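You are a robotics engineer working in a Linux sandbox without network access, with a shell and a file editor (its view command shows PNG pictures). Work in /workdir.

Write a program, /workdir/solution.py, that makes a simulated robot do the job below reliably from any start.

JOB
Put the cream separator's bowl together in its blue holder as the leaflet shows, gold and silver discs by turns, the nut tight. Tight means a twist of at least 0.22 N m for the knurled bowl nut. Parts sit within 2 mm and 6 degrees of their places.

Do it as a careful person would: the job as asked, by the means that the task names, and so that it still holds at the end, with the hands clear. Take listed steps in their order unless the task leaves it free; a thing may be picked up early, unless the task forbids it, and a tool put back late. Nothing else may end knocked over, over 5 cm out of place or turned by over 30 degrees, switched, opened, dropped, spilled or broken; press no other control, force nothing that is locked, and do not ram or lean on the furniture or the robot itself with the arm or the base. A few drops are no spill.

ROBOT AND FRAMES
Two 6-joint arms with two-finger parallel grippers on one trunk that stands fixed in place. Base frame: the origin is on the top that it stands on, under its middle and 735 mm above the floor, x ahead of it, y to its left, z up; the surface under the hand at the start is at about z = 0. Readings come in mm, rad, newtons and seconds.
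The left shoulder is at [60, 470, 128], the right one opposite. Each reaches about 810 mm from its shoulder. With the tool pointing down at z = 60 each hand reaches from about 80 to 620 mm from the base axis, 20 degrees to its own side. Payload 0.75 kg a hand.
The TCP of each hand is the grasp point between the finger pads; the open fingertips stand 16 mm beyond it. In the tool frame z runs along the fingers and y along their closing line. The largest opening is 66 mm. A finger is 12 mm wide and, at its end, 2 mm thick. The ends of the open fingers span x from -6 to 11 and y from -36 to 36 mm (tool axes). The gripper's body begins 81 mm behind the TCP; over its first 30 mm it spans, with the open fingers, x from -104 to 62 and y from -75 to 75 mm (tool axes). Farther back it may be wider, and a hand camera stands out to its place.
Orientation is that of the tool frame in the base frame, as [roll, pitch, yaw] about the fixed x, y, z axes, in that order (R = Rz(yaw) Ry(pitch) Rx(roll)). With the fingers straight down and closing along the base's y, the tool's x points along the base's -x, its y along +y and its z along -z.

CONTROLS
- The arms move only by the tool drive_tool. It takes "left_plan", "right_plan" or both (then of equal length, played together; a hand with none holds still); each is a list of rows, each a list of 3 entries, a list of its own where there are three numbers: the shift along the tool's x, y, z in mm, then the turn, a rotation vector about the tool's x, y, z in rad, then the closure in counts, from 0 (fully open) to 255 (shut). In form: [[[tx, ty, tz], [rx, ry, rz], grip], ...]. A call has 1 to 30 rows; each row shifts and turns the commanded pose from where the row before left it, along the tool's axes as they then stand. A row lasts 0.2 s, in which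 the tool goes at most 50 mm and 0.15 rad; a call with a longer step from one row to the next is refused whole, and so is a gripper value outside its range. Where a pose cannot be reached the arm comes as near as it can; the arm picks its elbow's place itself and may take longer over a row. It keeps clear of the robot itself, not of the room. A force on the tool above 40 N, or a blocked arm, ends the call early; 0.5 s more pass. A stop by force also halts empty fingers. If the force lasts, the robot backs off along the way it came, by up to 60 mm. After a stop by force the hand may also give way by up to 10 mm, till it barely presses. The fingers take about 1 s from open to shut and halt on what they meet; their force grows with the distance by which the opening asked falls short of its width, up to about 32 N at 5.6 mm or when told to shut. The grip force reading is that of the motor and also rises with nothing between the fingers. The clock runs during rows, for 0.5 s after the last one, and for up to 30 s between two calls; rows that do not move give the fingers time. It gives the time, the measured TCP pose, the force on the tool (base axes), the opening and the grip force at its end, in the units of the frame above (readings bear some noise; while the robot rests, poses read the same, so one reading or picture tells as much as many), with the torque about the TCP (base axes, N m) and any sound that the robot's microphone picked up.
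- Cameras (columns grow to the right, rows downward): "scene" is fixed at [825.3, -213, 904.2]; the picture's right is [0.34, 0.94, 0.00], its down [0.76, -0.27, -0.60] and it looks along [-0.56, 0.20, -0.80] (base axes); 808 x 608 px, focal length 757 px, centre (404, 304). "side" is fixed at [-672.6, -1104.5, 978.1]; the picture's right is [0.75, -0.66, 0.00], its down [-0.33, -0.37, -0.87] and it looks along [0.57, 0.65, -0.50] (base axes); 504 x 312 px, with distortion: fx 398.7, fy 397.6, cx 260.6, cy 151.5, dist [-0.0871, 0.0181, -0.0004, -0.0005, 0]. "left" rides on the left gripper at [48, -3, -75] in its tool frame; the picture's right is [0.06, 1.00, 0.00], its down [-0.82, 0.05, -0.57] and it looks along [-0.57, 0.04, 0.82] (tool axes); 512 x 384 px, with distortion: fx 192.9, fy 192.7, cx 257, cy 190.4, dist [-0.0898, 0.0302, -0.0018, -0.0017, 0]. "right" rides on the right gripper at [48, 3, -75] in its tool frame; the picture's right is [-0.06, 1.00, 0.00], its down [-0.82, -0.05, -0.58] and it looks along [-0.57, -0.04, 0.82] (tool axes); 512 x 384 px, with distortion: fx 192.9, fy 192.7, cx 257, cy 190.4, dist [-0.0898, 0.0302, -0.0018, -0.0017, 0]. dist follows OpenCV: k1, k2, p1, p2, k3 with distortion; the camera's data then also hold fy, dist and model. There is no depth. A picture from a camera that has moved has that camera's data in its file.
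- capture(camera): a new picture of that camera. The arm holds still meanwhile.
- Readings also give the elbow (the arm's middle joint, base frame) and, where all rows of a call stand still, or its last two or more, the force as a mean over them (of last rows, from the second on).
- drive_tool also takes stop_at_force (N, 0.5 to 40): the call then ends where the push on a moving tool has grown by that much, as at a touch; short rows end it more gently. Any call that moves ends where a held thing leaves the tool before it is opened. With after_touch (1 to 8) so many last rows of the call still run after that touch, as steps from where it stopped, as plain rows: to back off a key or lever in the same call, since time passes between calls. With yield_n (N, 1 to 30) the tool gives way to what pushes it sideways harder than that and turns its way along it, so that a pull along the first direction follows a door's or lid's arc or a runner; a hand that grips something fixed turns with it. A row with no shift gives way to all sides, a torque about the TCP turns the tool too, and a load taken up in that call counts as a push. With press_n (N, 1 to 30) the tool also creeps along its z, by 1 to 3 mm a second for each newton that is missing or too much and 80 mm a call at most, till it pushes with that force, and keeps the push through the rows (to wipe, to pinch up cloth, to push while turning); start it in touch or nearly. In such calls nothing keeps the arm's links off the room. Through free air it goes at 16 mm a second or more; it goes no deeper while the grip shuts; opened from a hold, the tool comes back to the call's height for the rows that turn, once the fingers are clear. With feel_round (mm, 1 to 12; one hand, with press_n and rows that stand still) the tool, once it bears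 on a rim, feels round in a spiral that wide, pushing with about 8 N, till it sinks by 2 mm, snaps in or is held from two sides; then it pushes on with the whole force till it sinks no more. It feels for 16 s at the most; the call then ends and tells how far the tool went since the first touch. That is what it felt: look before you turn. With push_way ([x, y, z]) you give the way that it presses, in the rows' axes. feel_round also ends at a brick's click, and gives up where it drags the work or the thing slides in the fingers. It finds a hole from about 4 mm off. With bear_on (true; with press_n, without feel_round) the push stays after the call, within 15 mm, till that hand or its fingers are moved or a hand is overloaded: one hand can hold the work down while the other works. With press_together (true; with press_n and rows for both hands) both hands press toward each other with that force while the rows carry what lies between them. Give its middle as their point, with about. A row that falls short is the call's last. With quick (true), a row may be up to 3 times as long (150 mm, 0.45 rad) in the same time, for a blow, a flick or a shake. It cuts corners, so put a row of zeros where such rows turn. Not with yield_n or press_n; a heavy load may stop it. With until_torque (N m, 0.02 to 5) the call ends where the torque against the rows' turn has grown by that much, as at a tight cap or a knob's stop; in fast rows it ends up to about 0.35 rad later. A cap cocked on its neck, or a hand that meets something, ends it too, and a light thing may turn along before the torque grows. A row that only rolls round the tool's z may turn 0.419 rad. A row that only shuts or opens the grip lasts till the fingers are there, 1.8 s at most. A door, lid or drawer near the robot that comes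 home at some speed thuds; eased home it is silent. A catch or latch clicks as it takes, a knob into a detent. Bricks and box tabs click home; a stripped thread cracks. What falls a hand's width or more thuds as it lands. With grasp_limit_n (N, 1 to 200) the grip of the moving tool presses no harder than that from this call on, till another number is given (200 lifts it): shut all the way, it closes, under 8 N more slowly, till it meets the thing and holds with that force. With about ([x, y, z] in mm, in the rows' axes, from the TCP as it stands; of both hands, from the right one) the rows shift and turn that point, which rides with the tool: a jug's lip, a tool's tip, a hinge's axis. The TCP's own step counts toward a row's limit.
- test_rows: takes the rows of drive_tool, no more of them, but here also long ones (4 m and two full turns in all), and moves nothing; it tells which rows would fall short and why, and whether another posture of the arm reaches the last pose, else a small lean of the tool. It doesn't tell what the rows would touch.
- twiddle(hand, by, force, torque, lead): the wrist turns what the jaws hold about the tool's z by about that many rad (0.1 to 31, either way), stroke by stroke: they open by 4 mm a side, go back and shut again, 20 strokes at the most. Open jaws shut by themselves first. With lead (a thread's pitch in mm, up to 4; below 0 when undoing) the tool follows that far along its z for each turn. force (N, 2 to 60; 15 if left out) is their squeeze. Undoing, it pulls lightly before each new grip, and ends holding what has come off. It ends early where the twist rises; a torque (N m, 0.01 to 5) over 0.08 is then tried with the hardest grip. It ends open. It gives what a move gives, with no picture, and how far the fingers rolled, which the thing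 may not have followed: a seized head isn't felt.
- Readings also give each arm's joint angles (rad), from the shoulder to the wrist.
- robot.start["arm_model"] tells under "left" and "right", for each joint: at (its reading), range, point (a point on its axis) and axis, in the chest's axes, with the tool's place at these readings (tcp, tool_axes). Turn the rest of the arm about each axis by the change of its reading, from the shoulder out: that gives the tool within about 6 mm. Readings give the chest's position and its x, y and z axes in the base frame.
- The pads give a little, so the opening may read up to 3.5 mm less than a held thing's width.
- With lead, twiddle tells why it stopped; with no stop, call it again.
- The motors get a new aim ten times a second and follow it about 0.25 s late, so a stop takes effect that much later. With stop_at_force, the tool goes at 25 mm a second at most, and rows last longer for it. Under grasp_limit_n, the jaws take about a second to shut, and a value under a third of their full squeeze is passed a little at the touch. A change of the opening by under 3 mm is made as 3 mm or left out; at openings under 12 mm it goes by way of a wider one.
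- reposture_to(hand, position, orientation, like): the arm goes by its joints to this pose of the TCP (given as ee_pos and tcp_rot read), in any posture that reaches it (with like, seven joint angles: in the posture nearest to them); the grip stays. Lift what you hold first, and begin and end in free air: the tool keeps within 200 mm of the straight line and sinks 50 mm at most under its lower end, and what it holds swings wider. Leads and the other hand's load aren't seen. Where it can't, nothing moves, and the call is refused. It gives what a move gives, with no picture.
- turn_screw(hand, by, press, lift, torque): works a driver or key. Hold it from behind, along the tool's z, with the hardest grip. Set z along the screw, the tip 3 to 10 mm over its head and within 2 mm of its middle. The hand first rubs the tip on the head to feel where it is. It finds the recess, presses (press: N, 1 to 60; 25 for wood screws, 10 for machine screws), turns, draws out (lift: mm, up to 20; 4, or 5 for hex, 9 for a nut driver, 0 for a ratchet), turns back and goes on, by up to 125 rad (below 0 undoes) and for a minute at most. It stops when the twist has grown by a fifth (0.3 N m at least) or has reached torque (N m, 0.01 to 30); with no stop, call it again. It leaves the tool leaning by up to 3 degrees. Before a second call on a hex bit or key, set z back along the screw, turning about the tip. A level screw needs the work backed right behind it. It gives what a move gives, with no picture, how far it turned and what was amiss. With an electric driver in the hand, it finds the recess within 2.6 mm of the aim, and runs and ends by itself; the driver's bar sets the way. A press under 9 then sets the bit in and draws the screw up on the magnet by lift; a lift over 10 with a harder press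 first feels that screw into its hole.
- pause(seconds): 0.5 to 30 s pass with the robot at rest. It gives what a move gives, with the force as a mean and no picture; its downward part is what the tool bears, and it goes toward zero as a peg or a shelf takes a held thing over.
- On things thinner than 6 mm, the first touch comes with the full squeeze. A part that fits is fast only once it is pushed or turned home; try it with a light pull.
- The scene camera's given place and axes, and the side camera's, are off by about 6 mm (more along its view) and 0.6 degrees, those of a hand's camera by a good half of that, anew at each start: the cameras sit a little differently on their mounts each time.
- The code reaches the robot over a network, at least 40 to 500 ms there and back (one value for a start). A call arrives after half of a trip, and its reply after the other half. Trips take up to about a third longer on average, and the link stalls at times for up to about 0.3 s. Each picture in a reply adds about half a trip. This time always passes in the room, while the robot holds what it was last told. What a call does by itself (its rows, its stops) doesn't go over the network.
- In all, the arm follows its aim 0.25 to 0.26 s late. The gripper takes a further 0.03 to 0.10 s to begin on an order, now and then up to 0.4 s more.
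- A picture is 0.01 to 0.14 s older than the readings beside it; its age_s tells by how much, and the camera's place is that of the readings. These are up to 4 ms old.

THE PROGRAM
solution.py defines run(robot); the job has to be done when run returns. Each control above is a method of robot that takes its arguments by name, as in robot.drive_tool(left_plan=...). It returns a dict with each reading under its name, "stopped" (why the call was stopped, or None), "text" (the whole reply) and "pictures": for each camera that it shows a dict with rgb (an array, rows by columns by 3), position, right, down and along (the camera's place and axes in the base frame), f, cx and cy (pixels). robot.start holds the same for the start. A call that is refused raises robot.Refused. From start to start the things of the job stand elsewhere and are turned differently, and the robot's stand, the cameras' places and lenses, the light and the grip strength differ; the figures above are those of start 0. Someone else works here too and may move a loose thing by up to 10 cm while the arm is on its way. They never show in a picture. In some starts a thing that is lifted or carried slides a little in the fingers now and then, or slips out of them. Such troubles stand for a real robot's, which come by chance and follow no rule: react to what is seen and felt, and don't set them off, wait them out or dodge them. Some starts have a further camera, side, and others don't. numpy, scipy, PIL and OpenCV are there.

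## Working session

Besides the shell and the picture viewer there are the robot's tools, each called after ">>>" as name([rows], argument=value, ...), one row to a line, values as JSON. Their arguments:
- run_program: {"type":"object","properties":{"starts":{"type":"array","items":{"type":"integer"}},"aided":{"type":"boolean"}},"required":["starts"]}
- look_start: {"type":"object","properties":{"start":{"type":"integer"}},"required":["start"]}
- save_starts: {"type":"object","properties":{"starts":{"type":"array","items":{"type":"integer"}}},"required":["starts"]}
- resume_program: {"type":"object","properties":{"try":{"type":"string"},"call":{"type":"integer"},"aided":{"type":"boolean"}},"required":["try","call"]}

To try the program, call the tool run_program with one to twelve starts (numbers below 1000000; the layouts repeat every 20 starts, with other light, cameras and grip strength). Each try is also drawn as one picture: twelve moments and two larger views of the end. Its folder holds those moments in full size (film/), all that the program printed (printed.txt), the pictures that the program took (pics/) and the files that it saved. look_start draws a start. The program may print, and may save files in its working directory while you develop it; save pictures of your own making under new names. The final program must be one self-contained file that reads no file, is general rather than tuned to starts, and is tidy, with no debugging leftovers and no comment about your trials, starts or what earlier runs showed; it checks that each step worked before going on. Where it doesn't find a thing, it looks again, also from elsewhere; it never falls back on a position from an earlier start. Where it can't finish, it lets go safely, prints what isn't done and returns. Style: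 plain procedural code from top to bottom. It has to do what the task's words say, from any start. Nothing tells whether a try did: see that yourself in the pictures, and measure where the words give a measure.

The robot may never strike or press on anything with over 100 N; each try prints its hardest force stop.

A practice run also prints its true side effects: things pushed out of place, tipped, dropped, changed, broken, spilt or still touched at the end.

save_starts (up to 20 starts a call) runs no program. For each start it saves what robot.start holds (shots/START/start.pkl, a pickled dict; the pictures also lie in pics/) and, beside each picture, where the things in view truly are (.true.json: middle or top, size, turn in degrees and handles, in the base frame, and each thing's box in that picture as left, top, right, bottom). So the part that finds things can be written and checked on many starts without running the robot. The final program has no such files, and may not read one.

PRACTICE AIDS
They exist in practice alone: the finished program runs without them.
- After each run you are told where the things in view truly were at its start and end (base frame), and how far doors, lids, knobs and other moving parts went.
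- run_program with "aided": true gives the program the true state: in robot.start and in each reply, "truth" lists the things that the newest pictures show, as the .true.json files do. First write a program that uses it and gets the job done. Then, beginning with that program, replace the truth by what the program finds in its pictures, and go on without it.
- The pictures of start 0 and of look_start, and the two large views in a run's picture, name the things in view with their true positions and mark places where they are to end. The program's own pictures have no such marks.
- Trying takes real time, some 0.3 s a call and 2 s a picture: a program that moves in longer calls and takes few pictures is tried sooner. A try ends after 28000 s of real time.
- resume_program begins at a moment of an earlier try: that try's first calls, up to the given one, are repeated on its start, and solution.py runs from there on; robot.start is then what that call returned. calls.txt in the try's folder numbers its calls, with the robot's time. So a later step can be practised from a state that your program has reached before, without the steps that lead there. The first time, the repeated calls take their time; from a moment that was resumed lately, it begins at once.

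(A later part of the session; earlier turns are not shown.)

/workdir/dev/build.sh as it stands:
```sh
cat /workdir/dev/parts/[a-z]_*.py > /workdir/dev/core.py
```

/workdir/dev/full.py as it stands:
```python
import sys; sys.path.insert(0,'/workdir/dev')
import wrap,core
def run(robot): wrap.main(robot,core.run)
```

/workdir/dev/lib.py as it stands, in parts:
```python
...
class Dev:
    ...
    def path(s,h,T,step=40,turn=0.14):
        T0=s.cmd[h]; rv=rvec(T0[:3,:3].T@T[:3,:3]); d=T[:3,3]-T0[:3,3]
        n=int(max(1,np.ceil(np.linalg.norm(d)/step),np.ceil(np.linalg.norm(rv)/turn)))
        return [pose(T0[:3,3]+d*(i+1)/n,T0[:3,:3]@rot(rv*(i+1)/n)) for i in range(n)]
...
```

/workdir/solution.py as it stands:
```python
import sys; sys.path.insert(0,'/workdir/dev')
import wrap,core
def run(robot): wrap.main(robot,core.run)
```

```bash
cd /workdir; cat dev/parts/e_find.py dev/parts/f_grip.py
```

```text
# ---------------------------------------------------------------- finding parts

def best_match(pics, kind, near, frames, things=()):
    """The one of these poses at which the part matches the pictures best, and its score. All are near one pose."""
    totals, counts = 0, 20
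    for pic in pics:
        eye = pic["pose"][:3, 3]
        total, count = scan(pic, unhidden(part_edges(kind, near, eye), near, eye, things), frames, 1.2)
        totals, counts = totals + total, counts + count
    scores = totals / np.maximum(counts, 0.8 * counts.max())
    return frames[scores.argmax()], scores.max()


def fit_part(pics, kind, guess, things, shift, lean, reaches=(4, 3, 2, 2, 1.5, 1.5)):
    """Fits a part that is expected within about this shift and lean of the guess."""
    middle = pose(carry(guess, height_of(kind) / 2 * UP))
    spread = np.r_[np.ones(3) * shift, np.ones(3) * lean]

    def placed(u):
        return middle @ twist(u * spread) @ inv(middle) @ guess

    def edges_seen(frame, eye):
        return unhidden(part_edges(kind, frame, eye), frame, eye, things)

    u, _, support, count = fit(pics, edges_seen, placed, np.zeros(6), reaches)
    return placed(u), support if count > 30 else 0.0


def colour_of(pics, kind, frame, things):
    """How red and how yellow a part's upper face is, against the grey of the board."""
    (r0, z0), (r1, z1) = (PROFILES[kind][k] for k in FACES[kind])
    face = np.vstack([circle(r0 + t * (r1 - r0), z0 + t * (z1 - z0)) for t in (0.35, 0.65)])
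    board = np.c_[grid(span(140, 20), span(430, 20)) + BOARD_MIDDLE, np.full(15 * 43, BOARD_TOP)]
    tints = []
    for pic in pics:
        eye, logs = pic["pose"][:3, 3], []
        for points in (carry(frame, unhidden(face, frame, eye, things + [(kind, frame)])[:, :3]), board):
            pixels, _, clear = in_picture(pic, carry(inv(pic["pose"]), points), UP)
            if clear.sum() > 8:
                logs.append(np.log(sample(pic["rgb"], pixels[clear]) + 10.0))
        if len(logs) == 2:
            tints.append(np.median(-np.diff(logs[0]), axis=0) - np.median(-np.diff(logs[1]), axis=0))
    if not tints:
        return None
    red, yellow = np.median(tints, axis=0)
    return red, yellow


def name_of(pics, kind, frame, things):
    """What a part of this shape is called, by its colour; None if no part has that colour."""
    colour = colour_of(pics, kind, frame, things)
    if colour is None:
        return None
    red, yellow = colour
    shade = "blue" if red < -0.2 else "red" if red > 0.25 + yellow / 2 else "gold" if yellow > 0.3 else "silver"
    return NAMES.get((kind, shade))


def in_the_open(places, things):
    """Which places lie on or beside the board, but not in the holder or in one of the things."""
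    free = np.all(np.abs(places[:, :2] - BOARD_MIDDLE) < BOARD_HALF + 130, axis=1)
    free &= np.any(np.abs(places[:, :2]) > HOLDER_BLOCKS[-1][:2], axis=1)
    free &= (places[:, 0] < LEAFLET_FOOT - 15) | (np.abs(places[:, 1]) > LEAFLET_HALF - 50)
    for kind, frame in things:
        free &= norm(places[:, :2] - frame[:2, 3], axis=1) > radius_of(kind)
    return free


def likely_places(pic, kind, marks, things):
    """Where one picture may show these circles of an upright part: the match and the part's place."""
    edges = np.vstack([circle(*PROFILES[kind][k])[::2] for k in marks])
    pixels, top = 2 * np.argwhere(pic["clear"][::2, ::2])[:, ::-1], edges[:, 2].max()
    places = np.vstack([on_plane(pic, pixels, height + top) - top * UP
                        for height in STANDING_HEIGHTS.get(kind, (BOARD_TOP,))])
    places = places[in_the_open(places, things) & (norm(places - pic["pose"][:3, 3], axis=1) < 440)]
    if not len(places):
        return []
    totals, counts = scan(pic, edges, shifted(np.eye(4), places), 1.0)
    scores, best = totals / np.maximum(counts, 0.8 * len(edges)), []
    while len(best) < (9 if kind == "disc" else 4) and scores.max() > 0.3:
        best.append((scores.max(), places[scores.argmax()], top))
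        scores[norm(places[:, :2] - best[-1][1][:2], axis=1) < 20] = -1
    return best


def best_views(pics, point):
    showing = [pic for pic in pics if in_picture(pic, carry(inv(pic["pose"]), point[None]), UP)[2][0]]
    return sorted(showing, key=lambda pic: norm(pic["pose"][:3, 3] - point))[:3]


def likely_lean(pics, kind, place, pivot):
    """The pose of a part that stands here and may lean about a point at this height on its axis."""
    middle = pose(place + pivot * UP)
    leans = grid(span(0.36, 0.06), span(0.36, 0.06), [0.0])
    leans = np.array([middle @ pose(np.zeros(3), turn(lean)) @ pose(-pivot * UP) for lean in leans])
    frames = np.vstack([pose(drop * UP) @ leans for drop in (0, -4, -9)])
    scores = sum(scan(pic, part_edges(kind, pose(place), pic["pose"][:3, 3]), frames, 1.5)[0] for pic in pics)
    return frames[np.argmax(scores)]


def can_stand(kind, frame, things):
    """Whether a part can be at this pose: not sunk into what it stands on, and not inside another thing."""
    floor = BOARD_TOP if np.all(np.abs(frame[:2, 3] - BOARD_MIDDLE) < BOARD_HALF - 10) else 0.0
    apart = all(norm(frame[:2, 3] - place[:2, 3]) > radius_of(other) + 0.6 * radius_of(kind) for other, place in things)
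    return apart and lean_of(frame) < 0.45 and floor - 4 < frame[2, 3] < 35


def search(pics, kind, things):
    """The parts of this shape that the pictures show besides the things, the clearest first."""
    places = [found for pic in pics for marks in MARKS[kind] for found in likely_places(pic, kind, marks, things)]
    tried, fits = [], []
    for _, place, pivot in sorted(places, key=lambda found: -found[0]):
        views = best_views(pics, place + pivot * UP)
        if views and all(norm(place + pivot * UP - other) > 4 for other in tried):
            tried.append(place + pivot * UP)
            guesses = [pose(place), likely_lean(views, kind, place, pivot)]
            frame, support = max((fit_part(views, kind, guess, things, 5.0, 0.06) for guess in guesses),
                                 key=lambda result: result[1])
            name = name_of(views, kind, frame, things)
            support -= 0.12 / len(views) + 0.2 * lean_of(frame)
            if name and support > 0.5 and can_stand(kind, frame, things):
                fits.append({"name": name, "kind": kind, "frame": frame, "support": support, "seated": False})
    parts = []
    for part in sorted(fits, key=lambda part: -part["support"]):
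        if all(norm(part["frame"][:2, 3] - other["frame"][:2, 3]) > 35 for other in parts):
            parts.append(part)
    return parts


def take_stock(cell, pics, kind):
    """Adds what the pictures show of this shape to the list of parts, up to the number that the bowl has."""
    missing = [name for name, _ in STEPS if KINDS[name] == kind]
    for part in cell["parts"]:
        if part["name"] in missing:
            missing.remove(part["name"])
    for part in search(pics, kind, things_in(cell)) if missing else []:
        if part["name"] in missing:
            missing.remove(part["name"])
            cell["parts"].append(part)


def upright(frame):
    return pose(frame[:3, 3], turn_between(frame[:3, 2], UP) @ frame[:3, :3])


def plainest(fits):
    """The first of these fits that is about as good as the best."""
    best = max(support for _, support in fits)
    return next(result for result in fits if result[1] > best - 0.04)


def measure(cell, part, pics, shift):
    """Measures a standing part anew. Gives False if it is not there."""
    kind, things, guess = part["kind"], things_in(cell, part), part["frame"]
    reaches = (8, 6, 4, 3, 2, 1.5, 1.5) if shift > 2 else (3, 2, 1.5, 1.5)
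    shifts = grid(span(2.5 * shift, 1.2), span(2.5 * shift, 1.2), [0.0])
    moved, _ = best_match(pics, kind, guess, shifted(guess, shifts), things)
    loose = plainest([fit_part(pics, kind, guess, things, shift, 0.08, reaches),
                      fit_part(pics, kind, moved, things, shift, 0.08)])
    fits = [fit_part(pics, kind, upright(start), things, shift, 0.001, reaches) for start in (guess, loose[0])]
    frame, support = plainest(fits + [loose])
    part["support"] = support
    if support < 0.55:
        return False
    part["frame"] = frame
    return True


# ---------------------------------------------------------------- keeping track of parts

def other_arm(cell, arm):
    return next(other for other in cell["arms"] if other is not arm)


def loose_parts(cell, name):
    return [part for part in cell["parts"] if part["name"] == name and not part["seated"]]


def forget(cell, part, why):
    """Notes that a part has gone from where it was, and gives the trouble to be raised."""
    cell["parts"] = [other for other in cell["parts"] if other is not part]
    cell["lost"].append(part)
    return Trouble(f"the {part['name']} {why}")


def look_round(cell, place):
    """Pictures of the surroundings of a place, from several sides."""
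    arm = min(cell["arms"], key=lambda arm: norm(shoulder_of(arm)[:2] - place[:2]))
    rest(cell, other_arm(cell, arm))
    pics = []
    for roll, back in [(0.0, 90), (0.8, 30), (0.0, -30), (-0.8, 30)]:
        heading = heading_to(arm, place) + roll
        x, y, _ = place - turn(heading * UP) @ [back, 0, 0]
        travel(cell, arm, within_reach(arm, pose([np.clip(x, -150, 130), y, 200], hand_axes(heading, 0.0))))
        pics.append(look(cell, arm))
    return pics


def seek(cell, name):
    """The nearest loose part of this name. Looks for parts that have gone, and farther afield if need be."""
    while cell["lost"]:
        part = cell["lost"].pop()
        take_stock(cell, look_round(cell, part["frame"][:3, 3]), part["kind"])
    for places in SURVEYS:
        for arm in cell["arms"]:
            if not loose_parts(cell, name):
                rest(cell, other_arm(cell, arm))
                take_stock(cell, survey(cell, arm, places), KINDS[name])
    if not loose_parts(cell, name):
        raise Trouble(f"no {name} was found")
    return min(loose_parts(cell, name), key=lambda part: norm(part["frame"][:2, 3]))


# ---------------------------------------------------------------- choosing a grip

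def grip_pose(kind, frame, heading, tilt):
    height, _, pad_x, pad_z, _ = GRIPS[kind]
    if frame[2, 3] < BOARD_TOP + 5:
        height = max(height, FINGERTIP - pad_z - 1)
    axes = turn_between(UP, frame[:3, 2]) @ hand_axes(heading, tilt)
    return pose(carry(frame, height * UP) - axes @ [pad_x, 0, pad_z], axes)


def hover_height(kind):
    return max(45.0, height_of(kind) - GRIPS[kind][0] + 30)


def strain(arm, hands):
    """A cost for how nearly these poses stretch the arm out; infinite if one is out of reach."""
    postures = [posture_for(arm, hand) for hand in hands]
    if any(q is None for q in postures):
        return np.inf
    return max(3 * max(0, 1.0 - q[2]) ** 2 + 3 * max(0, 0.5 - abs(q[4])) for q in postures)


def seat_strain(arm, kind, tilt):
    top = pose((SOCKET_TOP - FOOT_HEIGHT + ENTRIES[kind][0] + (15 if kind == "nut" else 40)) * UP)
    rolls = (-0.8, 0.8) if kind == "spindle" else (0.0,)
    return strain(arm, [grip_pose(kind, top, heading_to(arm, np.zeros(3)) + roll, tilt) for roll in rolls])


def upright_arm(cell):
    """The arm that best reaches the bowl with its fingers straight down."""
    return min(cell["arms"], key=lambda arm: seat_strain(arm, "nut", 0.0))


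def best_grip(cell, part, frame, choices):
    """The best way to take a part at this frame, from choices of (cost, arm, tilt): arm, heading and tilt."""
    kind, points = part["kind"], obstacles(cell, part)
    on_rails = kind == "ring" and frame[2, 3] > BOARD_TOP + 5 and norm(frame[:2, 3] - FIXTURES[1][:2]) < 25
    headings = [np.pi / 2, -np.pi / 2] if on_rails else np.arange(-16, 16) * np.pi / 16
    ways = [(cost + 0.1 * abs(wrapped(heading - heading_to(arm, frame[:3, 3]))), arm, heading, tilt)
            for cost, arm, tilt in choices if cost < np.inf for heading in headings]
    least, best = np.inf, None
    for cost, arm, heading, tilt in sorted(ways, key=lambda way: way[0]):
        if cost < least:
            hand = grip_pose(kind, frame, heading, tilt)
            hands = [pose(share * hover_height(kind) * frame[:3, 2]) @ hand for share in (0, 0.5, 1)]
            cost += strain(arm, hands[::2])
        if cost < least:
            room = min(room_for(hand, FULL_OPENING, points) for hand in hands)
            cost += 0.1 * max(0, 12 - room) if room > 2 else np.inf
        if cost < least:
            least, best = cost, (arm, heading, tilt)
    return best


def plan_grip(cell, part, frame):
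    """A grip with which the same arm can also set the part on."""
    tilts = [0.0] if part["kind"] == "nut" else np.arange(0, 0.65, 0.08)
    return best_grip(cell, part, frame, [(tilt + seat_strain(arm, part["kind"], tilt), arm, tilt)
                                         for arm in cell["arms"] for tilt in tilts])


# ---------------------------------------------------------------- taking parts

def fit_in_hand(pic, hand, part, width, things):
    """Fits the held part, which may have slid or swung between the pads. The ring is squashed by them."""
    kind = part["kind"]
    squash = np.diag([1, (width + PAD_GIVE) / (2 * radius_of(kind)) if kind == "ring" else 1, 1, 1])
    guess = hand @ part["in hand"] @ squash
    fits = [fit_part([pic], kind, guess, things, 0.4, 0.008, (3, 2, 1.5, 1.5)),
            fit_part([pic], kind, guess, things, 3.0, 0.1, (8, 6, 4, 3, 2, 1.5, 1.5))]
    if plainest(fits)[1] < 0.7:
        pads = hand @ pose([GRIPS[kind][2], 0, GRIPS[kind][3]])
        for swing in span(0.2 if kind == "ring" else 1.2, 0.2):
            swung = pads @ pose(np.zeros(3), turn([0, swing, 0])) @ inv(pads) @ guess
            frames = shifted(swung, grid(span(10, 1.5), [0.0], span(18, 1.5)) @ hand[:3, :3].T)
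            totals, _ = scan(pic, part_edges(kind, swung, pic["pose"][:3, 3]), frames, 1.5)
            frame, support = fit_part([pic], kind, frames[totals.argmax()], things, 2.0, 0.1)
            fits.append((frame, support - 0.08 - 0.1 * abs(swing)))
    frame, support = plainest(fits)
    return frame @ inv(squash), support


def check_hold(cell, arm):
    """Looks, and measures how the held part sits in the hand."""
    part, pic = arm["held"], look(cell, arm)
    hand = pic["pose"] @ inv(arm["lens"])
    frame, support = fit_in_hand(pic, hand, part, arm["width"], things_in(cell, part))
    change = twist_of(inv(hand) @ frame @ inv(part["in hand"]))
    if support < 0.75 or norm(change[:3]) > 1: note("hold", part["name"], support, change, arm["width"])
    if support > 0.5:
        part["frame"], part["in hand"] = frame, inv(hand) @ frame


def pick_up(cell, part, arm, heading, tilt):
    kind = part["kind"]
    height, _, _, _, squeeze = GRIPS[kind]

    def over(distance):
        return pose(distance * part["frame"][:3, 2]) @ grip_pose(kind, part["frame"], heading, tilt)

    rest(cell, other_arm(cell, arm))
    travel(cell, arm, over(hover_height(kind)))
    pics = [look(cell, arm)]
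    if not measure(cell, part, pics, 5.0):
        raise forget(cell, part, "is not where it was")
    move(cell, arm, over(hover_height(kind) - 22), 8.0)
    pics.append(look(cell, arm))
    if not measure(cell, part, pics, 1.5):
        raise forget(cell, part, "is not where it was")
    note("pick", part["name"], arm["name"], heading, tilt, part["frame"][:3, 3], lean_of(part["frame"]))
    sink(cell, arm, lambda: over(0)[:3, 3] - hand_at(arm)[:3, 3], part["frame"][:3, 2], 4.0)
    if norm(over(0)[:3, 3] - hand_at(arm)[:3, 3]) > 5:
        raise forget(cell, part, "could not be reached")
    note("  at", over(0)[:3, 3] - hand_at(arm)[:3, 3])
    open_to(cell, arm, 0.0, grasp_limit_n=squeeze)
    facing = turn_between(UP, part["frame"][:3, 2]) @ turn(heading * UP)
    in_hand = inv(hand_at(arm)) @ pose(part["frame"][:3, 3], facing)
    part["in hand"] = pose([0, -carry(in_hand, height * UP)[1], 0]) @ in_hand
    arm["held"] = part
    move(cell, arm, pose(25 * part["frame"][:3, 2]) @ hand_at(arm), 5.0)
    check_hold(cell, arm)


def hand_for(part, frame, heading, pitch=1e-6):
    """The hand's pose that holds the part at this frame, turned about its axis by steps of pitch to the heading."""
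    swing = wrapped(heading - heading_of(frame @ inv(part["in hand"])))
    return frame @ pose(np.zeros(3), turn((swing - wrapped(swing, pitch)) * UP)) @ inv(part["in hand"])


def way_to(arm, frame):
    """How far the mouth of the held part's bore is from where this frame has it."""
    mouth = MOUTHS.get(arm["held"]["kind"], 0.0) * UP
    return carry(frame, mouth) - carry(hand_at(arm) @ arm["held"]["in hand"], mouth)


def stand_back(cell, arm):
    open_to(cell, arm, FULL_OPENING)
    move(cell, arm, within_reach(arm, raised(hand_at(arm), 25)), 6.0)


def let_go(cell, arm):
    part = arm["held"]
    part["frame"] = hand_at(arm) @ part["in hand"]
    arm["held"] = None
    stand_back(cell, arm)


def free_spots(cell, arm):
    """Where the held part can be stood on the board, with the hand's pose there; first between the arms."""
    part, points = arm["held"], obstacles(cell, arm["held"])
    middle = np.array([-115, (shoulder_of(arm)[1] + shoulder_of(other_arm(cell, arm))[1]) / 2, BOARD_TOP])
    radius = radius_of(part["kind"])
    for spot in sorted(middle + grid(np.arange(0, 230, 15.0), span(360, 20), [0.0]), key=lambda s: norm(s - middle)):
        on_board = np.all(np.abs(spot[:2] - BOARD_MIDDLE) < BOARD_HALF - radius - 5)
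        beside_holder = np.any(np.abs(spot[:2]) > HOLDER_BLOCKS[0][:2])
        if on_board and beside_holder and norm(points[:, :2] - spot[:2], axis=1).min() > radius + 18:
            for roll in (0, 0.5, -0.5, 1, -1, 1.5, -1.5):
                hand = hand_for(part, pose(spot), heading_to(arm, spot) + roll)
                hands = [raised(hand, height) for height in (0, 30, 60)]
                if min(room_for(one, FULL_OPENING, points) for one in hands) > 8 and strain(arm, hands) < np.inf:
                    yield spot, hand
                    break


def put_down(cell, arm):
    """Stands the held part on a free spot of the board, if it can where it can be taken up to be set on."""
    part = arm["held"]
    for spot, hand in free_spots(cell, arm):
        if plan_grip(cell, part, pose(spot)):
            travel(cell, arm, raised(hand, 30))
            check_hold(cell, arm)
            sink(cell, arm, lambda: way_to(arm, pose(spot)), UP, 4.0, 2.0)
            let_go(cell, arm)
            return
    raise Trouble(f"there is no room to put the {part['name']} down")


def fetch(cell, name):
    """Takes a part up, and gives the arm that holds it. A part that this arm cannot reach is passed to it."""
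    for _ in range(3):
        part = seek(cell, name)
        grip = plan_grip(cell, part, part["frame"])
        if grip:
            pick_up(cell, part, *grip)
            return grip[0]
        choices = [(tilt, arm, tilt) for arm in cell["arms"] for tilt in np.arange(0, 0.65, 0.08)]
        grip = best_grip(cell, part, part["frame"], choices)
        if not grip:
            break
        pick_up(cell, part, *grip)
        put_down(cell, grip[0])
    raise forget(cell, part, "is out of reach")
```

```bash
cd /workdir; cat dev/parts/g_fit.py dev/parts/z_dev.py
```

```text
# ---------------------------------------------------------------- the spindle's square foot

def foot_edges(frame, eye):
    corners = FOOT_HALF * np.array([[1, 1, 0], [-1, 1, 0], [-1, -1, 0], [1, -1, 0]])
    outlines = [(FOOT_HALF - FOOT_CHAMFER, 0.0), (FOOT_HALF, FOOT_CHAMFER), (FOOT_HALF, FOOT_HEIGHT)]
    edges = np.vstack([line(corner + FOOT_CHAMFER * UP, corner + FOOT_HEIGHT * UP, 1.0) for corner in corners]
                      + [rectangle(half, half, height, 1.5) for half, height in outlines])
    points, eye = edges[:, :3] - (FOOT_CHAMFER + 0.05) * UP, carry(inv(frame), eye) - FOOT_CHAMFER * UP
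    return edges[~block_hides((FOOT_HALF, FOOT_HALF, FOOT_HEIGHT), points, eye)]


def show_part(cell, arm, roll):
    """Holds the part up, its underside leaning toward the other hand, and gives that hand's picture of it."""
    part, other = arm["held"], other_arm(cell, arm)
    place = np.array([-70, (shoulder_of(arm)[1] + shoulder_of(other)[1]) / 2, 205])
    heading = heading_to(other, place)
    frame = pose(place, turn(turn(heading * UP) @ [0, 0.55, 0]))
    travel(cell, arm, within_reach(arm, hand_for(part, frame, heading_to(arm, place) + roll)))
    check_hold(cell, arm)
    axes = hand_axes(heading, 0.68)
    eye = part["frame"][:3, 3] - turn(heading * UP) @ [145, 0, 25]
    travel(cell, other, pose(eye - axes @ other["lens"][:3, 3], axes))
    pic = look(cell, other)
    move(cell, other, pose(turn(heading * UP) @ [-70, 0, 0]) @ hand_at(other))
    return pic


def foot_turn(pic, guess):
    """How the spindle's foot is turned in this picture, and how well the picture bears that out."""
    frame, _ = fit_part([pic], "spindle", guess, [], 3.0, 0.01, (8, 6, 4, 3, 2, 1.5, 1.5))
    turns, spread = span(np.pi / 4, 0.02), np.array([0.8, 0.8, 0.8, 0.005, 0.005, 0.1])
    frames = [frame @ pose(np.zeros(3), turn(angle * UP)) for angle in turns]
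    best = np.argmax([scan(pic, foot_edges(one, pic["pose"][:3, 3]), one[None], 0.5)[0][0] for one in frames])
    u, _, support, _ = fit([pic], foot_edges, lambda v: frames[best] @ twist(v * spread), np.zeros(6), (3, 2, 1.5, 1))
    return turns[best] + u[5] * spread[5], support


def find_foot(cell, arm):
    """Finds how the held spindle's square foot is turned, from two views that agree."""
    part, found = arm["held"], []
    for roll in (-0.3, 0.3, 0.0, 0.6, -0.6):
        angle, support = foot_turn(show_part(cell, arm, roll), part["frame"])
        note("foot", angle, support)
        if support > 0.4:
            miss = min([wrapped(other - angle, np.pi / 2) for other in found], key=abs, default=np.inf)
            if abs(miss) < 0.06:
                part["in hand"] = part["in hand"] @ pose(np.zeros(3), turn((angle + miss / 2) * UP))
                return
            found.append(angle)
    raise Trouble("the spindle's foot could not be made out")


# ---------------------------------------------------------------- setting parts on

def lower(cell, arm, height, stride, slack):
    """Lowers the held part along the bowl's axis, and gives the height that it has come to."""
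    goal = raised(cell["axis"], height)
    sink(cell, arm, lambda: way_to(arm, goal), UP, stride, slack)
    note("  down", height, way_to(arm, goal), lean_of(hand_at(arm) @ arm["held"]["in hand"]))
    return height - way_to(arm, goal)[2]


def line_up(cell, arm, roll, pitch=1e-6):
    """Brings the held part upright onto the bowl's axis, to just over the place where it meets its fit."""
    part, axis = arm["held"], cell["axis"]
    near, entry = ENTRIES[part["kind"]]
    heading = heading_to(arm, axis[:3, 3]) + roll
    rest(cell, other_arm(cell, arm))
    travel(cell, arm, within_reach(arm, hand_for(part, raised(axis, near + 40), heading, pitch)))
    check_hold(cell, arm)
    move(cell, arm, hand_for(part, raised(axis, near + 20), heading, pitch), 6.0)
    check_hold(cell, arm)
    lower(cell, arm, entry + 9, 6.0, 0.3)
    check_hold(cell, arm)
    if lean_of(part["frame"]) > (0.12 if part["kind"] == "ring" else 0.05):
        raise Trouble(f"the {part['name']} has slid in the fingers")
    lower(cell, arm, entry + 1, 2.0, 0.2)


def set_on(cell, arm, seat):
    """Lowers the held part to its seat. The ring is let go where the fingertips come near the flange."""
    part = arm["held"]
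    kind, entry = part["kind"], ENTRIES[part["kind"]][1]
    if kind == "spindle":
        find_foot(cell, arm)
    line_up(cell, arm, 0.0, np.pi / 2 if kind == "spindle" else 1e-6)
    lowest = seat + (3.5 if kind == "ring" else 0.5)
    if lower(cell, arm, max(lowest, entry - 8), 3.0, 0.5) > entry - 3:
        raise Trouble(f"the {part['name']} did not go on")
    lower(cell, arm, lowest, 5.0, 0.8)


def spread_ring(cell, arm):
    """Pushes a ring that has caught on the spindle's step off it, by opening the fingers inside it, crosswise."""
    rest(cell, other_arm(cell, arm))
    for roll in (-np.pi / 4, np.pi / 4):
        axes = hand_axes(heading_to(arm, np.zeros(3)) + roll, 0.0)
        goal = pose(carry(cell["axis"], SPINDLE_STEP * UP) - axes @ [2.5, 0, FINGERTIP], axes)
        if arm["width"] > 50:
            travel(cell, arm, raised(goal, 95))
        open_to(cell, arm, 28.0)
        for height in (50, 18):
            move(cell, arm, raised(goal, height), 8.0)
            look(cell, arm)
        sink(cell, arm, lambda: (raised(goal, -1.5) - hand_at(arm))[:3, 3], UP, 2.5)
        note("spread", (goal - hand_at(arm))[:3, 3])
        open_to(cell, arm, 47.0)
        move(cell, arm, raised(hand_at(arm), 30), 6.0)
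    open_to(cell, arm, FULL_OPENING)


def sits_at(cell, part, pics, height):
    """Whether the pictures show this part, by shape and colour, upright on the axis at this height."""
    kind, place = part["kind"], raised(cell["axis"], height)
    part["frame"] = place
    found = measure(cell, part, [red_only(pic) for pic in pics] if kind == "ring" else pics, 3.0)
    miss = carry(part["frame"], GRIPS[kind][0] * UP) - carry(place, GRIPS[kind][0] * UP)
    name = name_of(pics, kind, part["frame"], things_in(cell, part))
    note("sits", found, name, miss, lean_of(part["frame"]), part.get("support"))
    upright_there = norm(miss[:2]) < 3 and -3 < miss[2] < 2 and lean_of(part["frame"]) < (0.08 if kind == "nut" else 0.05)
    return found and part["support"] > 0.6 and name == part["name"] and upright_there


def find_on_axis(cell, part, pics, lowest):
    """Looks for a part that has stuck on its way down."""
    kind, pivot = part["kind"], pose(MOUTHS.get(part["kind"], 0.0) * UP)
    leans = [pivot @ pose(np.zeros(3), turn(lean)) @ inv(pivot) for lean in grid(span(0.4, 0.08), span(0.4, 0.08), [0])]
    tries = []
    for height in np.arange(lowest, ENTRIES[kind][0] + 12, 2.5):
        place = raised(cell["axis"], height)
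        scans = [scan(pic, part_edges(kind, place, pic["pose"][:3, 3]), place @ leans, 1.5) for pic in pics]
        totals, counts = np.sum(scans, axis=0)
        scores = totals / (counts + 20)
        tries.append((scores.max(), place @ leans[scores.argmax()]))
    for _, frame in sorted(tries, key=lambda one: -one[0])[:4]:
        part["frame"] = frame
        if measure(cell, part, pics, 3.0) and name_of(pics, kind, part["frame"], things_in(cell, part)) == part["name"]:
            return True
    return False


def check_seat(cell, arm, part, height):
    """Sees that a part sits where it belongs, from more sides if the first picture leaves a doubt."""
    if not sits_at(cell, part, [look(cell, arm)], height):
        if part["kind"] == "ring" and part["support"] > 0.6:
            raise Trouble("the ring is not on its seat")
        pics = study_holder(cell, arm, max(0, height + height_of(part["kind"]) - 70))
        if not sits_at(cell, part, pics, height):
            if find_on_axis(cell, part, pics, height):
                raise Trouble(f"the {part['name']} is not on its seat")
            raise forget(cell, part, "is not on the bowl")
    if part["kind"] == "spindle":
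        cell["axis"] = pose(np.r_[part["frame"][:2, 3] / 2, cell["axis"][2, 3]])
    part["frame"], part["seated"] = raised(cell["axis"], height), True
    truth(cell)


# ---------------------------------------------------------------- the nut

def roll(cell, arm, angle, step, **options):
    """Turns the hand about its fingers, clockwise from above. Gives the last reply."""
    count = 1 + int(abs(angle) / step)
    return play(cell, arm, [[[0, 0, 0], [0, 0, angle / count], arm["grip"]]] * count, **options)


def start_nut(cell, arm):
    """Sets the held nut on the spindle's tip and turns it onto the thread."""
    if abs(arm["held"]["in hand"][2, 2]) < np.cos(0.07) or norm(carry(arm["held"]["in hand"], 11 * UP)[:2]) > 3.5:
        put_down(cell, arm)
        raise Trouble("the nut sat askew in the fingers")
    line_up(cell, arm, STROKE / 2)
    if lower(cell, arm, THREAD_START - 5, 2.0, 0.5) > THREAD_START + 3:
        raise Trouble("the nut did not go on")
    roll(cell, arm, STROKE, 0.18, until_torque=SNUG_TWIST)


def reach_for_nut(cell, arm, nut, seat):
    """Winds the wrist back and brings the open fingers round the nut on its thread."""
    place = raised(cell["axis"], seat)
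    goal = grip_pose("nut", raised(place, NUT_RISE), heading_to(arm, place[:3, 3]) + STROKE / 2, 0.0)
    goal[:2, 3] += NUT_OFFSET * turn(heading_of(goal) * UP)[:2, 0]
    if norm(goal[:3, 3] - hand_at(arm)[:3, 3]) < 14:
        roll(cell, arm, wrapped(heading_of(hand_at(arm)) - heading_to(arm, place[:3, 3])) - STROKE / 2, 0.4)
    else:
        move(cell, arm, raised(goal, 18), 8.0)
    for _ in range(4):
        if not measure(cell, nut, [look(cell, arm)], 3.0) or norm(nut["frame"][:2, 3] - place[:2, 3]) > 4:
            raise Trouble("the nut was not seen on its thread")
        aim = (goal + (nut["frame"] - place) / 2)[:3, 3]
        leeway = 3.5 + max(0, aim[2] - goal[2, 3])
        if hand_at(arm)[2, 3] > aim[2] + leeway:
            sink(cell, arm, lambda: aim - hand_at(arm)[:3, 3], UP, 3.0)
        way = aim - hand_at(arm)[:3, 3]
        note("nut", nut["frame"][:3, 3] - place[:3, 3], way, np.arccos(-hand_at(arm)[2, 2]))
        if norm(way[:2]) < 2.2 and abs(way[2]) < leeway:
            return
        move(cell, arm, raised(goal, 18), 8.0)
    raise Trouble("the fingers did not come round the nut")


def grip_nut(cell, arm):
    open_to(cell, arm, 0.0, grasp_limit_n=200)
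    if abs(arm["width"] - GRIPS["nut"][1]) > 3:
        raise Trouble("the fingers missed the nut")


def twist_after_step(cell, arm):
    return roll(cell, arm, 0.059, 0.03)[arm["name"] + "_moment"][2]


def pull_tight(cell, arm):
    """Turns the snug nut on in small steps, and gives the twist that it has taken beyond the wrist's friction."""
    friction = np.mean([twist_after_step(cell, arm) for _ in range(3)][1:])
    grip_nut(cell, arm)
    twists, width = [0.0], arm["width"]
    while len(twists) < 16:
        twists.append(twist_after_step(cell, arm) - friction)
        slipping = twists[-1] < max(twists) - 0.15 or abs(arm["width"] - width) > 1
        if slipping or np.mean(twists[-2:]) > AIMED_TWIST:
            break
    note("twists", friction, np.array(twists), cell["robot"].log[-1][2][arm["name"] + "_finger_force"])
    return np.convolve(twists, [0.5, 0.5]).max()


def tighten(cell, nut, seat):
    """Runs the nut down stroke by stroke and pulls it tight."""
    arm, snug = upright_arm(cell), False
    for _ in range(24):
        twist_taken = 0.0
        try:
            reach_for_nut(cell, arm, nut, seat)
            if snug and abs(nut["frame"][2, 3] - cell["axis"][2, 3] - seat) < 2:
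                twist_taken, snug = pull_tight(cell, arm), False
            else:
                grip_nut(cell, arm)
                snug = bool(roll(cell, arm, STROKE, 0.18, until_torque=SNUG_TWIST)["stopped"])
            open_to(cell, arm, NUT_CLEARANCE)
        except Trouble as trouble:
            print(f"Trying again: {trouble}.")
            stand_back(cell, arm)
        if twist_taken > TIGHT_TWIST + 0.05:
            stand_back(cell, arm)
            check_seat(cell, arm, nut, seat)
            return twist_taken
    raise Trouble("the nut did not come tight")


# ---------------------------------------------------------------- the job

def start_afresh(cell, arm):
    """Puts down what the hand holds, so that it can be gripped anew; else opens the empty hand."""
    try:
        if arm["held"]:
            put_down(cell, arm)
    except Trouble as trouble:
        print(f"Trying again: {trouble}.")
    if arm["grip"] and not arm["held"]:
        open_to(cell, arm, FULL_OPENING)


def add_part(cell, name, seat):
    """One step of the leaflet, tried again where something goes amiss. Gives the part."""
    for _ in range(7):
        holder = next((arm for arm in cell["arms"] if arm["held"]), None)
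        try:
            part = holder["held"] if holder else seek(cell, name)
            if name == "ring" and not holder and norm(part["frame"][:2, 3]) < 11:
                arm = upright_arm(cell)
                spread_ring(cell, arm)
            else:
                arm = holder or fetch(cell, name)
                part = arm["held"]
                if name == "nut":
                    start_nut(cell, arm)
                else:
                    set_on(cell, arm, seat)
                let_go(cell, arm)
            check_seat(cell, arm, part, THREAD_START - 1.5 if name == "nut" else seat)
            return part
        except Trouble as trouble:
            print(f"Trying again: {trouble}.")
        for arm in cell["arms"]:
            if holder or not arm["held"]:
                start_afresh(cell, arm)
    raise Trouble(f"the {name} could not be set on")


def get_ready(cell):
    """Calibrates both arms and finds the parts."""
    for arm in cell["arms"]:
        get_bearings(cell, arm)
    sides = []
    for arm in cell["arms"]:
        rest(cell, other_arm(cell, arm))
        pics = study_holder(cell, arm, 0.0) + survey(cell, arm, SURVEYS[0])
        sides.append([dict(pic, pose=camera_at(arm, pic["q"], arm["errors"])) for pic in pics])
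    for kind in MARKS:
        for pics in sides if "disc" in kind else sides[::-1]:
            take_stock(cell, pics, kind)
    note([(p['name'],p['frame'][:3,3].round().tolist(),round(float(p['support']),2)) for p in cell['parts'] if p['support']<.8], len(cell["parts"]))


def stand_clear(cell):
    """Puts down whatever a hand still holds, and takes both hands away."""
    for arm in sorted(cell["arms"], key=lambda arm: norm(hand_at(arm)[:2, 3])):
        try:
            if arm["held"]:
                put_down(cell, arm)
            if arm["grip"]:
                open_to(cell, arm, FULL_OPENING)
            if arm["sights"]:
                rest(cell, arm)
        except (Trouble, cell["robot"].Refused) as trouble:
            print(f"The {arm['name']} hand is not clear: {trouble}.")


def run(robot):
    cell = {"robot": robot, "arms": [make_arm(robot.start, name) for name in ("left", "right")],
            "axis": pose((SOCKET_TOP - FOOT_HEIGHT) * UP), "parts": [], "lost": []}
    to_do = [f"set the {name} on" for name, _ in STEPS] + ["tighten the nut"]
    try:
        get_ready(cell)
        for name, seat in STEPS:
            checkpoint(cell, name)
            part = add_part(cell, name, seat)
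            to_do.pop(0)
        checkpoint(cell, "tighten")
        print(f"The bowl is together, and its nut has taken {tighten(cell, part, seat):.2f} N m.")
    except (Trouble, robot.Refused) as trouble:
        print(f"Stopped: {trouble}. Not done: {', '.join(to_do)}.")
    stand_clear(cell)


def note(*a):
    print(*[np.round(x, 3) if isinstance(x, (float, np.ndarray)) else x for x in a])


def keep(name, what):
    import pickle
    pickle.dump(what, open(name + ".pkl", "wb"))


def truth(cell):
    robot=cell['robot']
    if not robot.log[0][2].get('truth'): return
    H=cell.setdefault('H',np.array(([t['centre'] for t in robot.log[0][2]['truth'] if 'holder' in t['name']] or [[0,0,0]])[0])*[1,1,0])
    T=[l[2]['truth'] for l in robot.log if l[2].get('truth')][-1]
    T=sorted([t for t in T if 'separ' not in t['name'] and norm((np.array(t['centre'])-H)[:2])<60],key=lambda t:t['foot_top_z'][0])
    print('   TRUE #%d'%(len(robot.log)-1),' '.join('%s(%d,%d) %d-%d t%d'%(t['name'].split()[-2][:3]+t['name'].split()[-1][:3],*(np.array(t['centre'])-H)[:2],*t['foot_top_z'],t['tilt']) for t in T))


def checkpoint(cell, name):
    n=len(cell['robot'].log)-1;k=cell['k']=cell.get('k',-1)+1
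    keep('cell%d'%k,({a:b for a,b in cell.items() if a!='robot'},n));print('=====',k,name,'#',n)
```

```bash
cd /workdir; sh dev/build.sh; cp dev/full.py solution.py; python3 -c "import sys; sys.path.insert(0,'dev'); import core"
```

```text
(no output)
```

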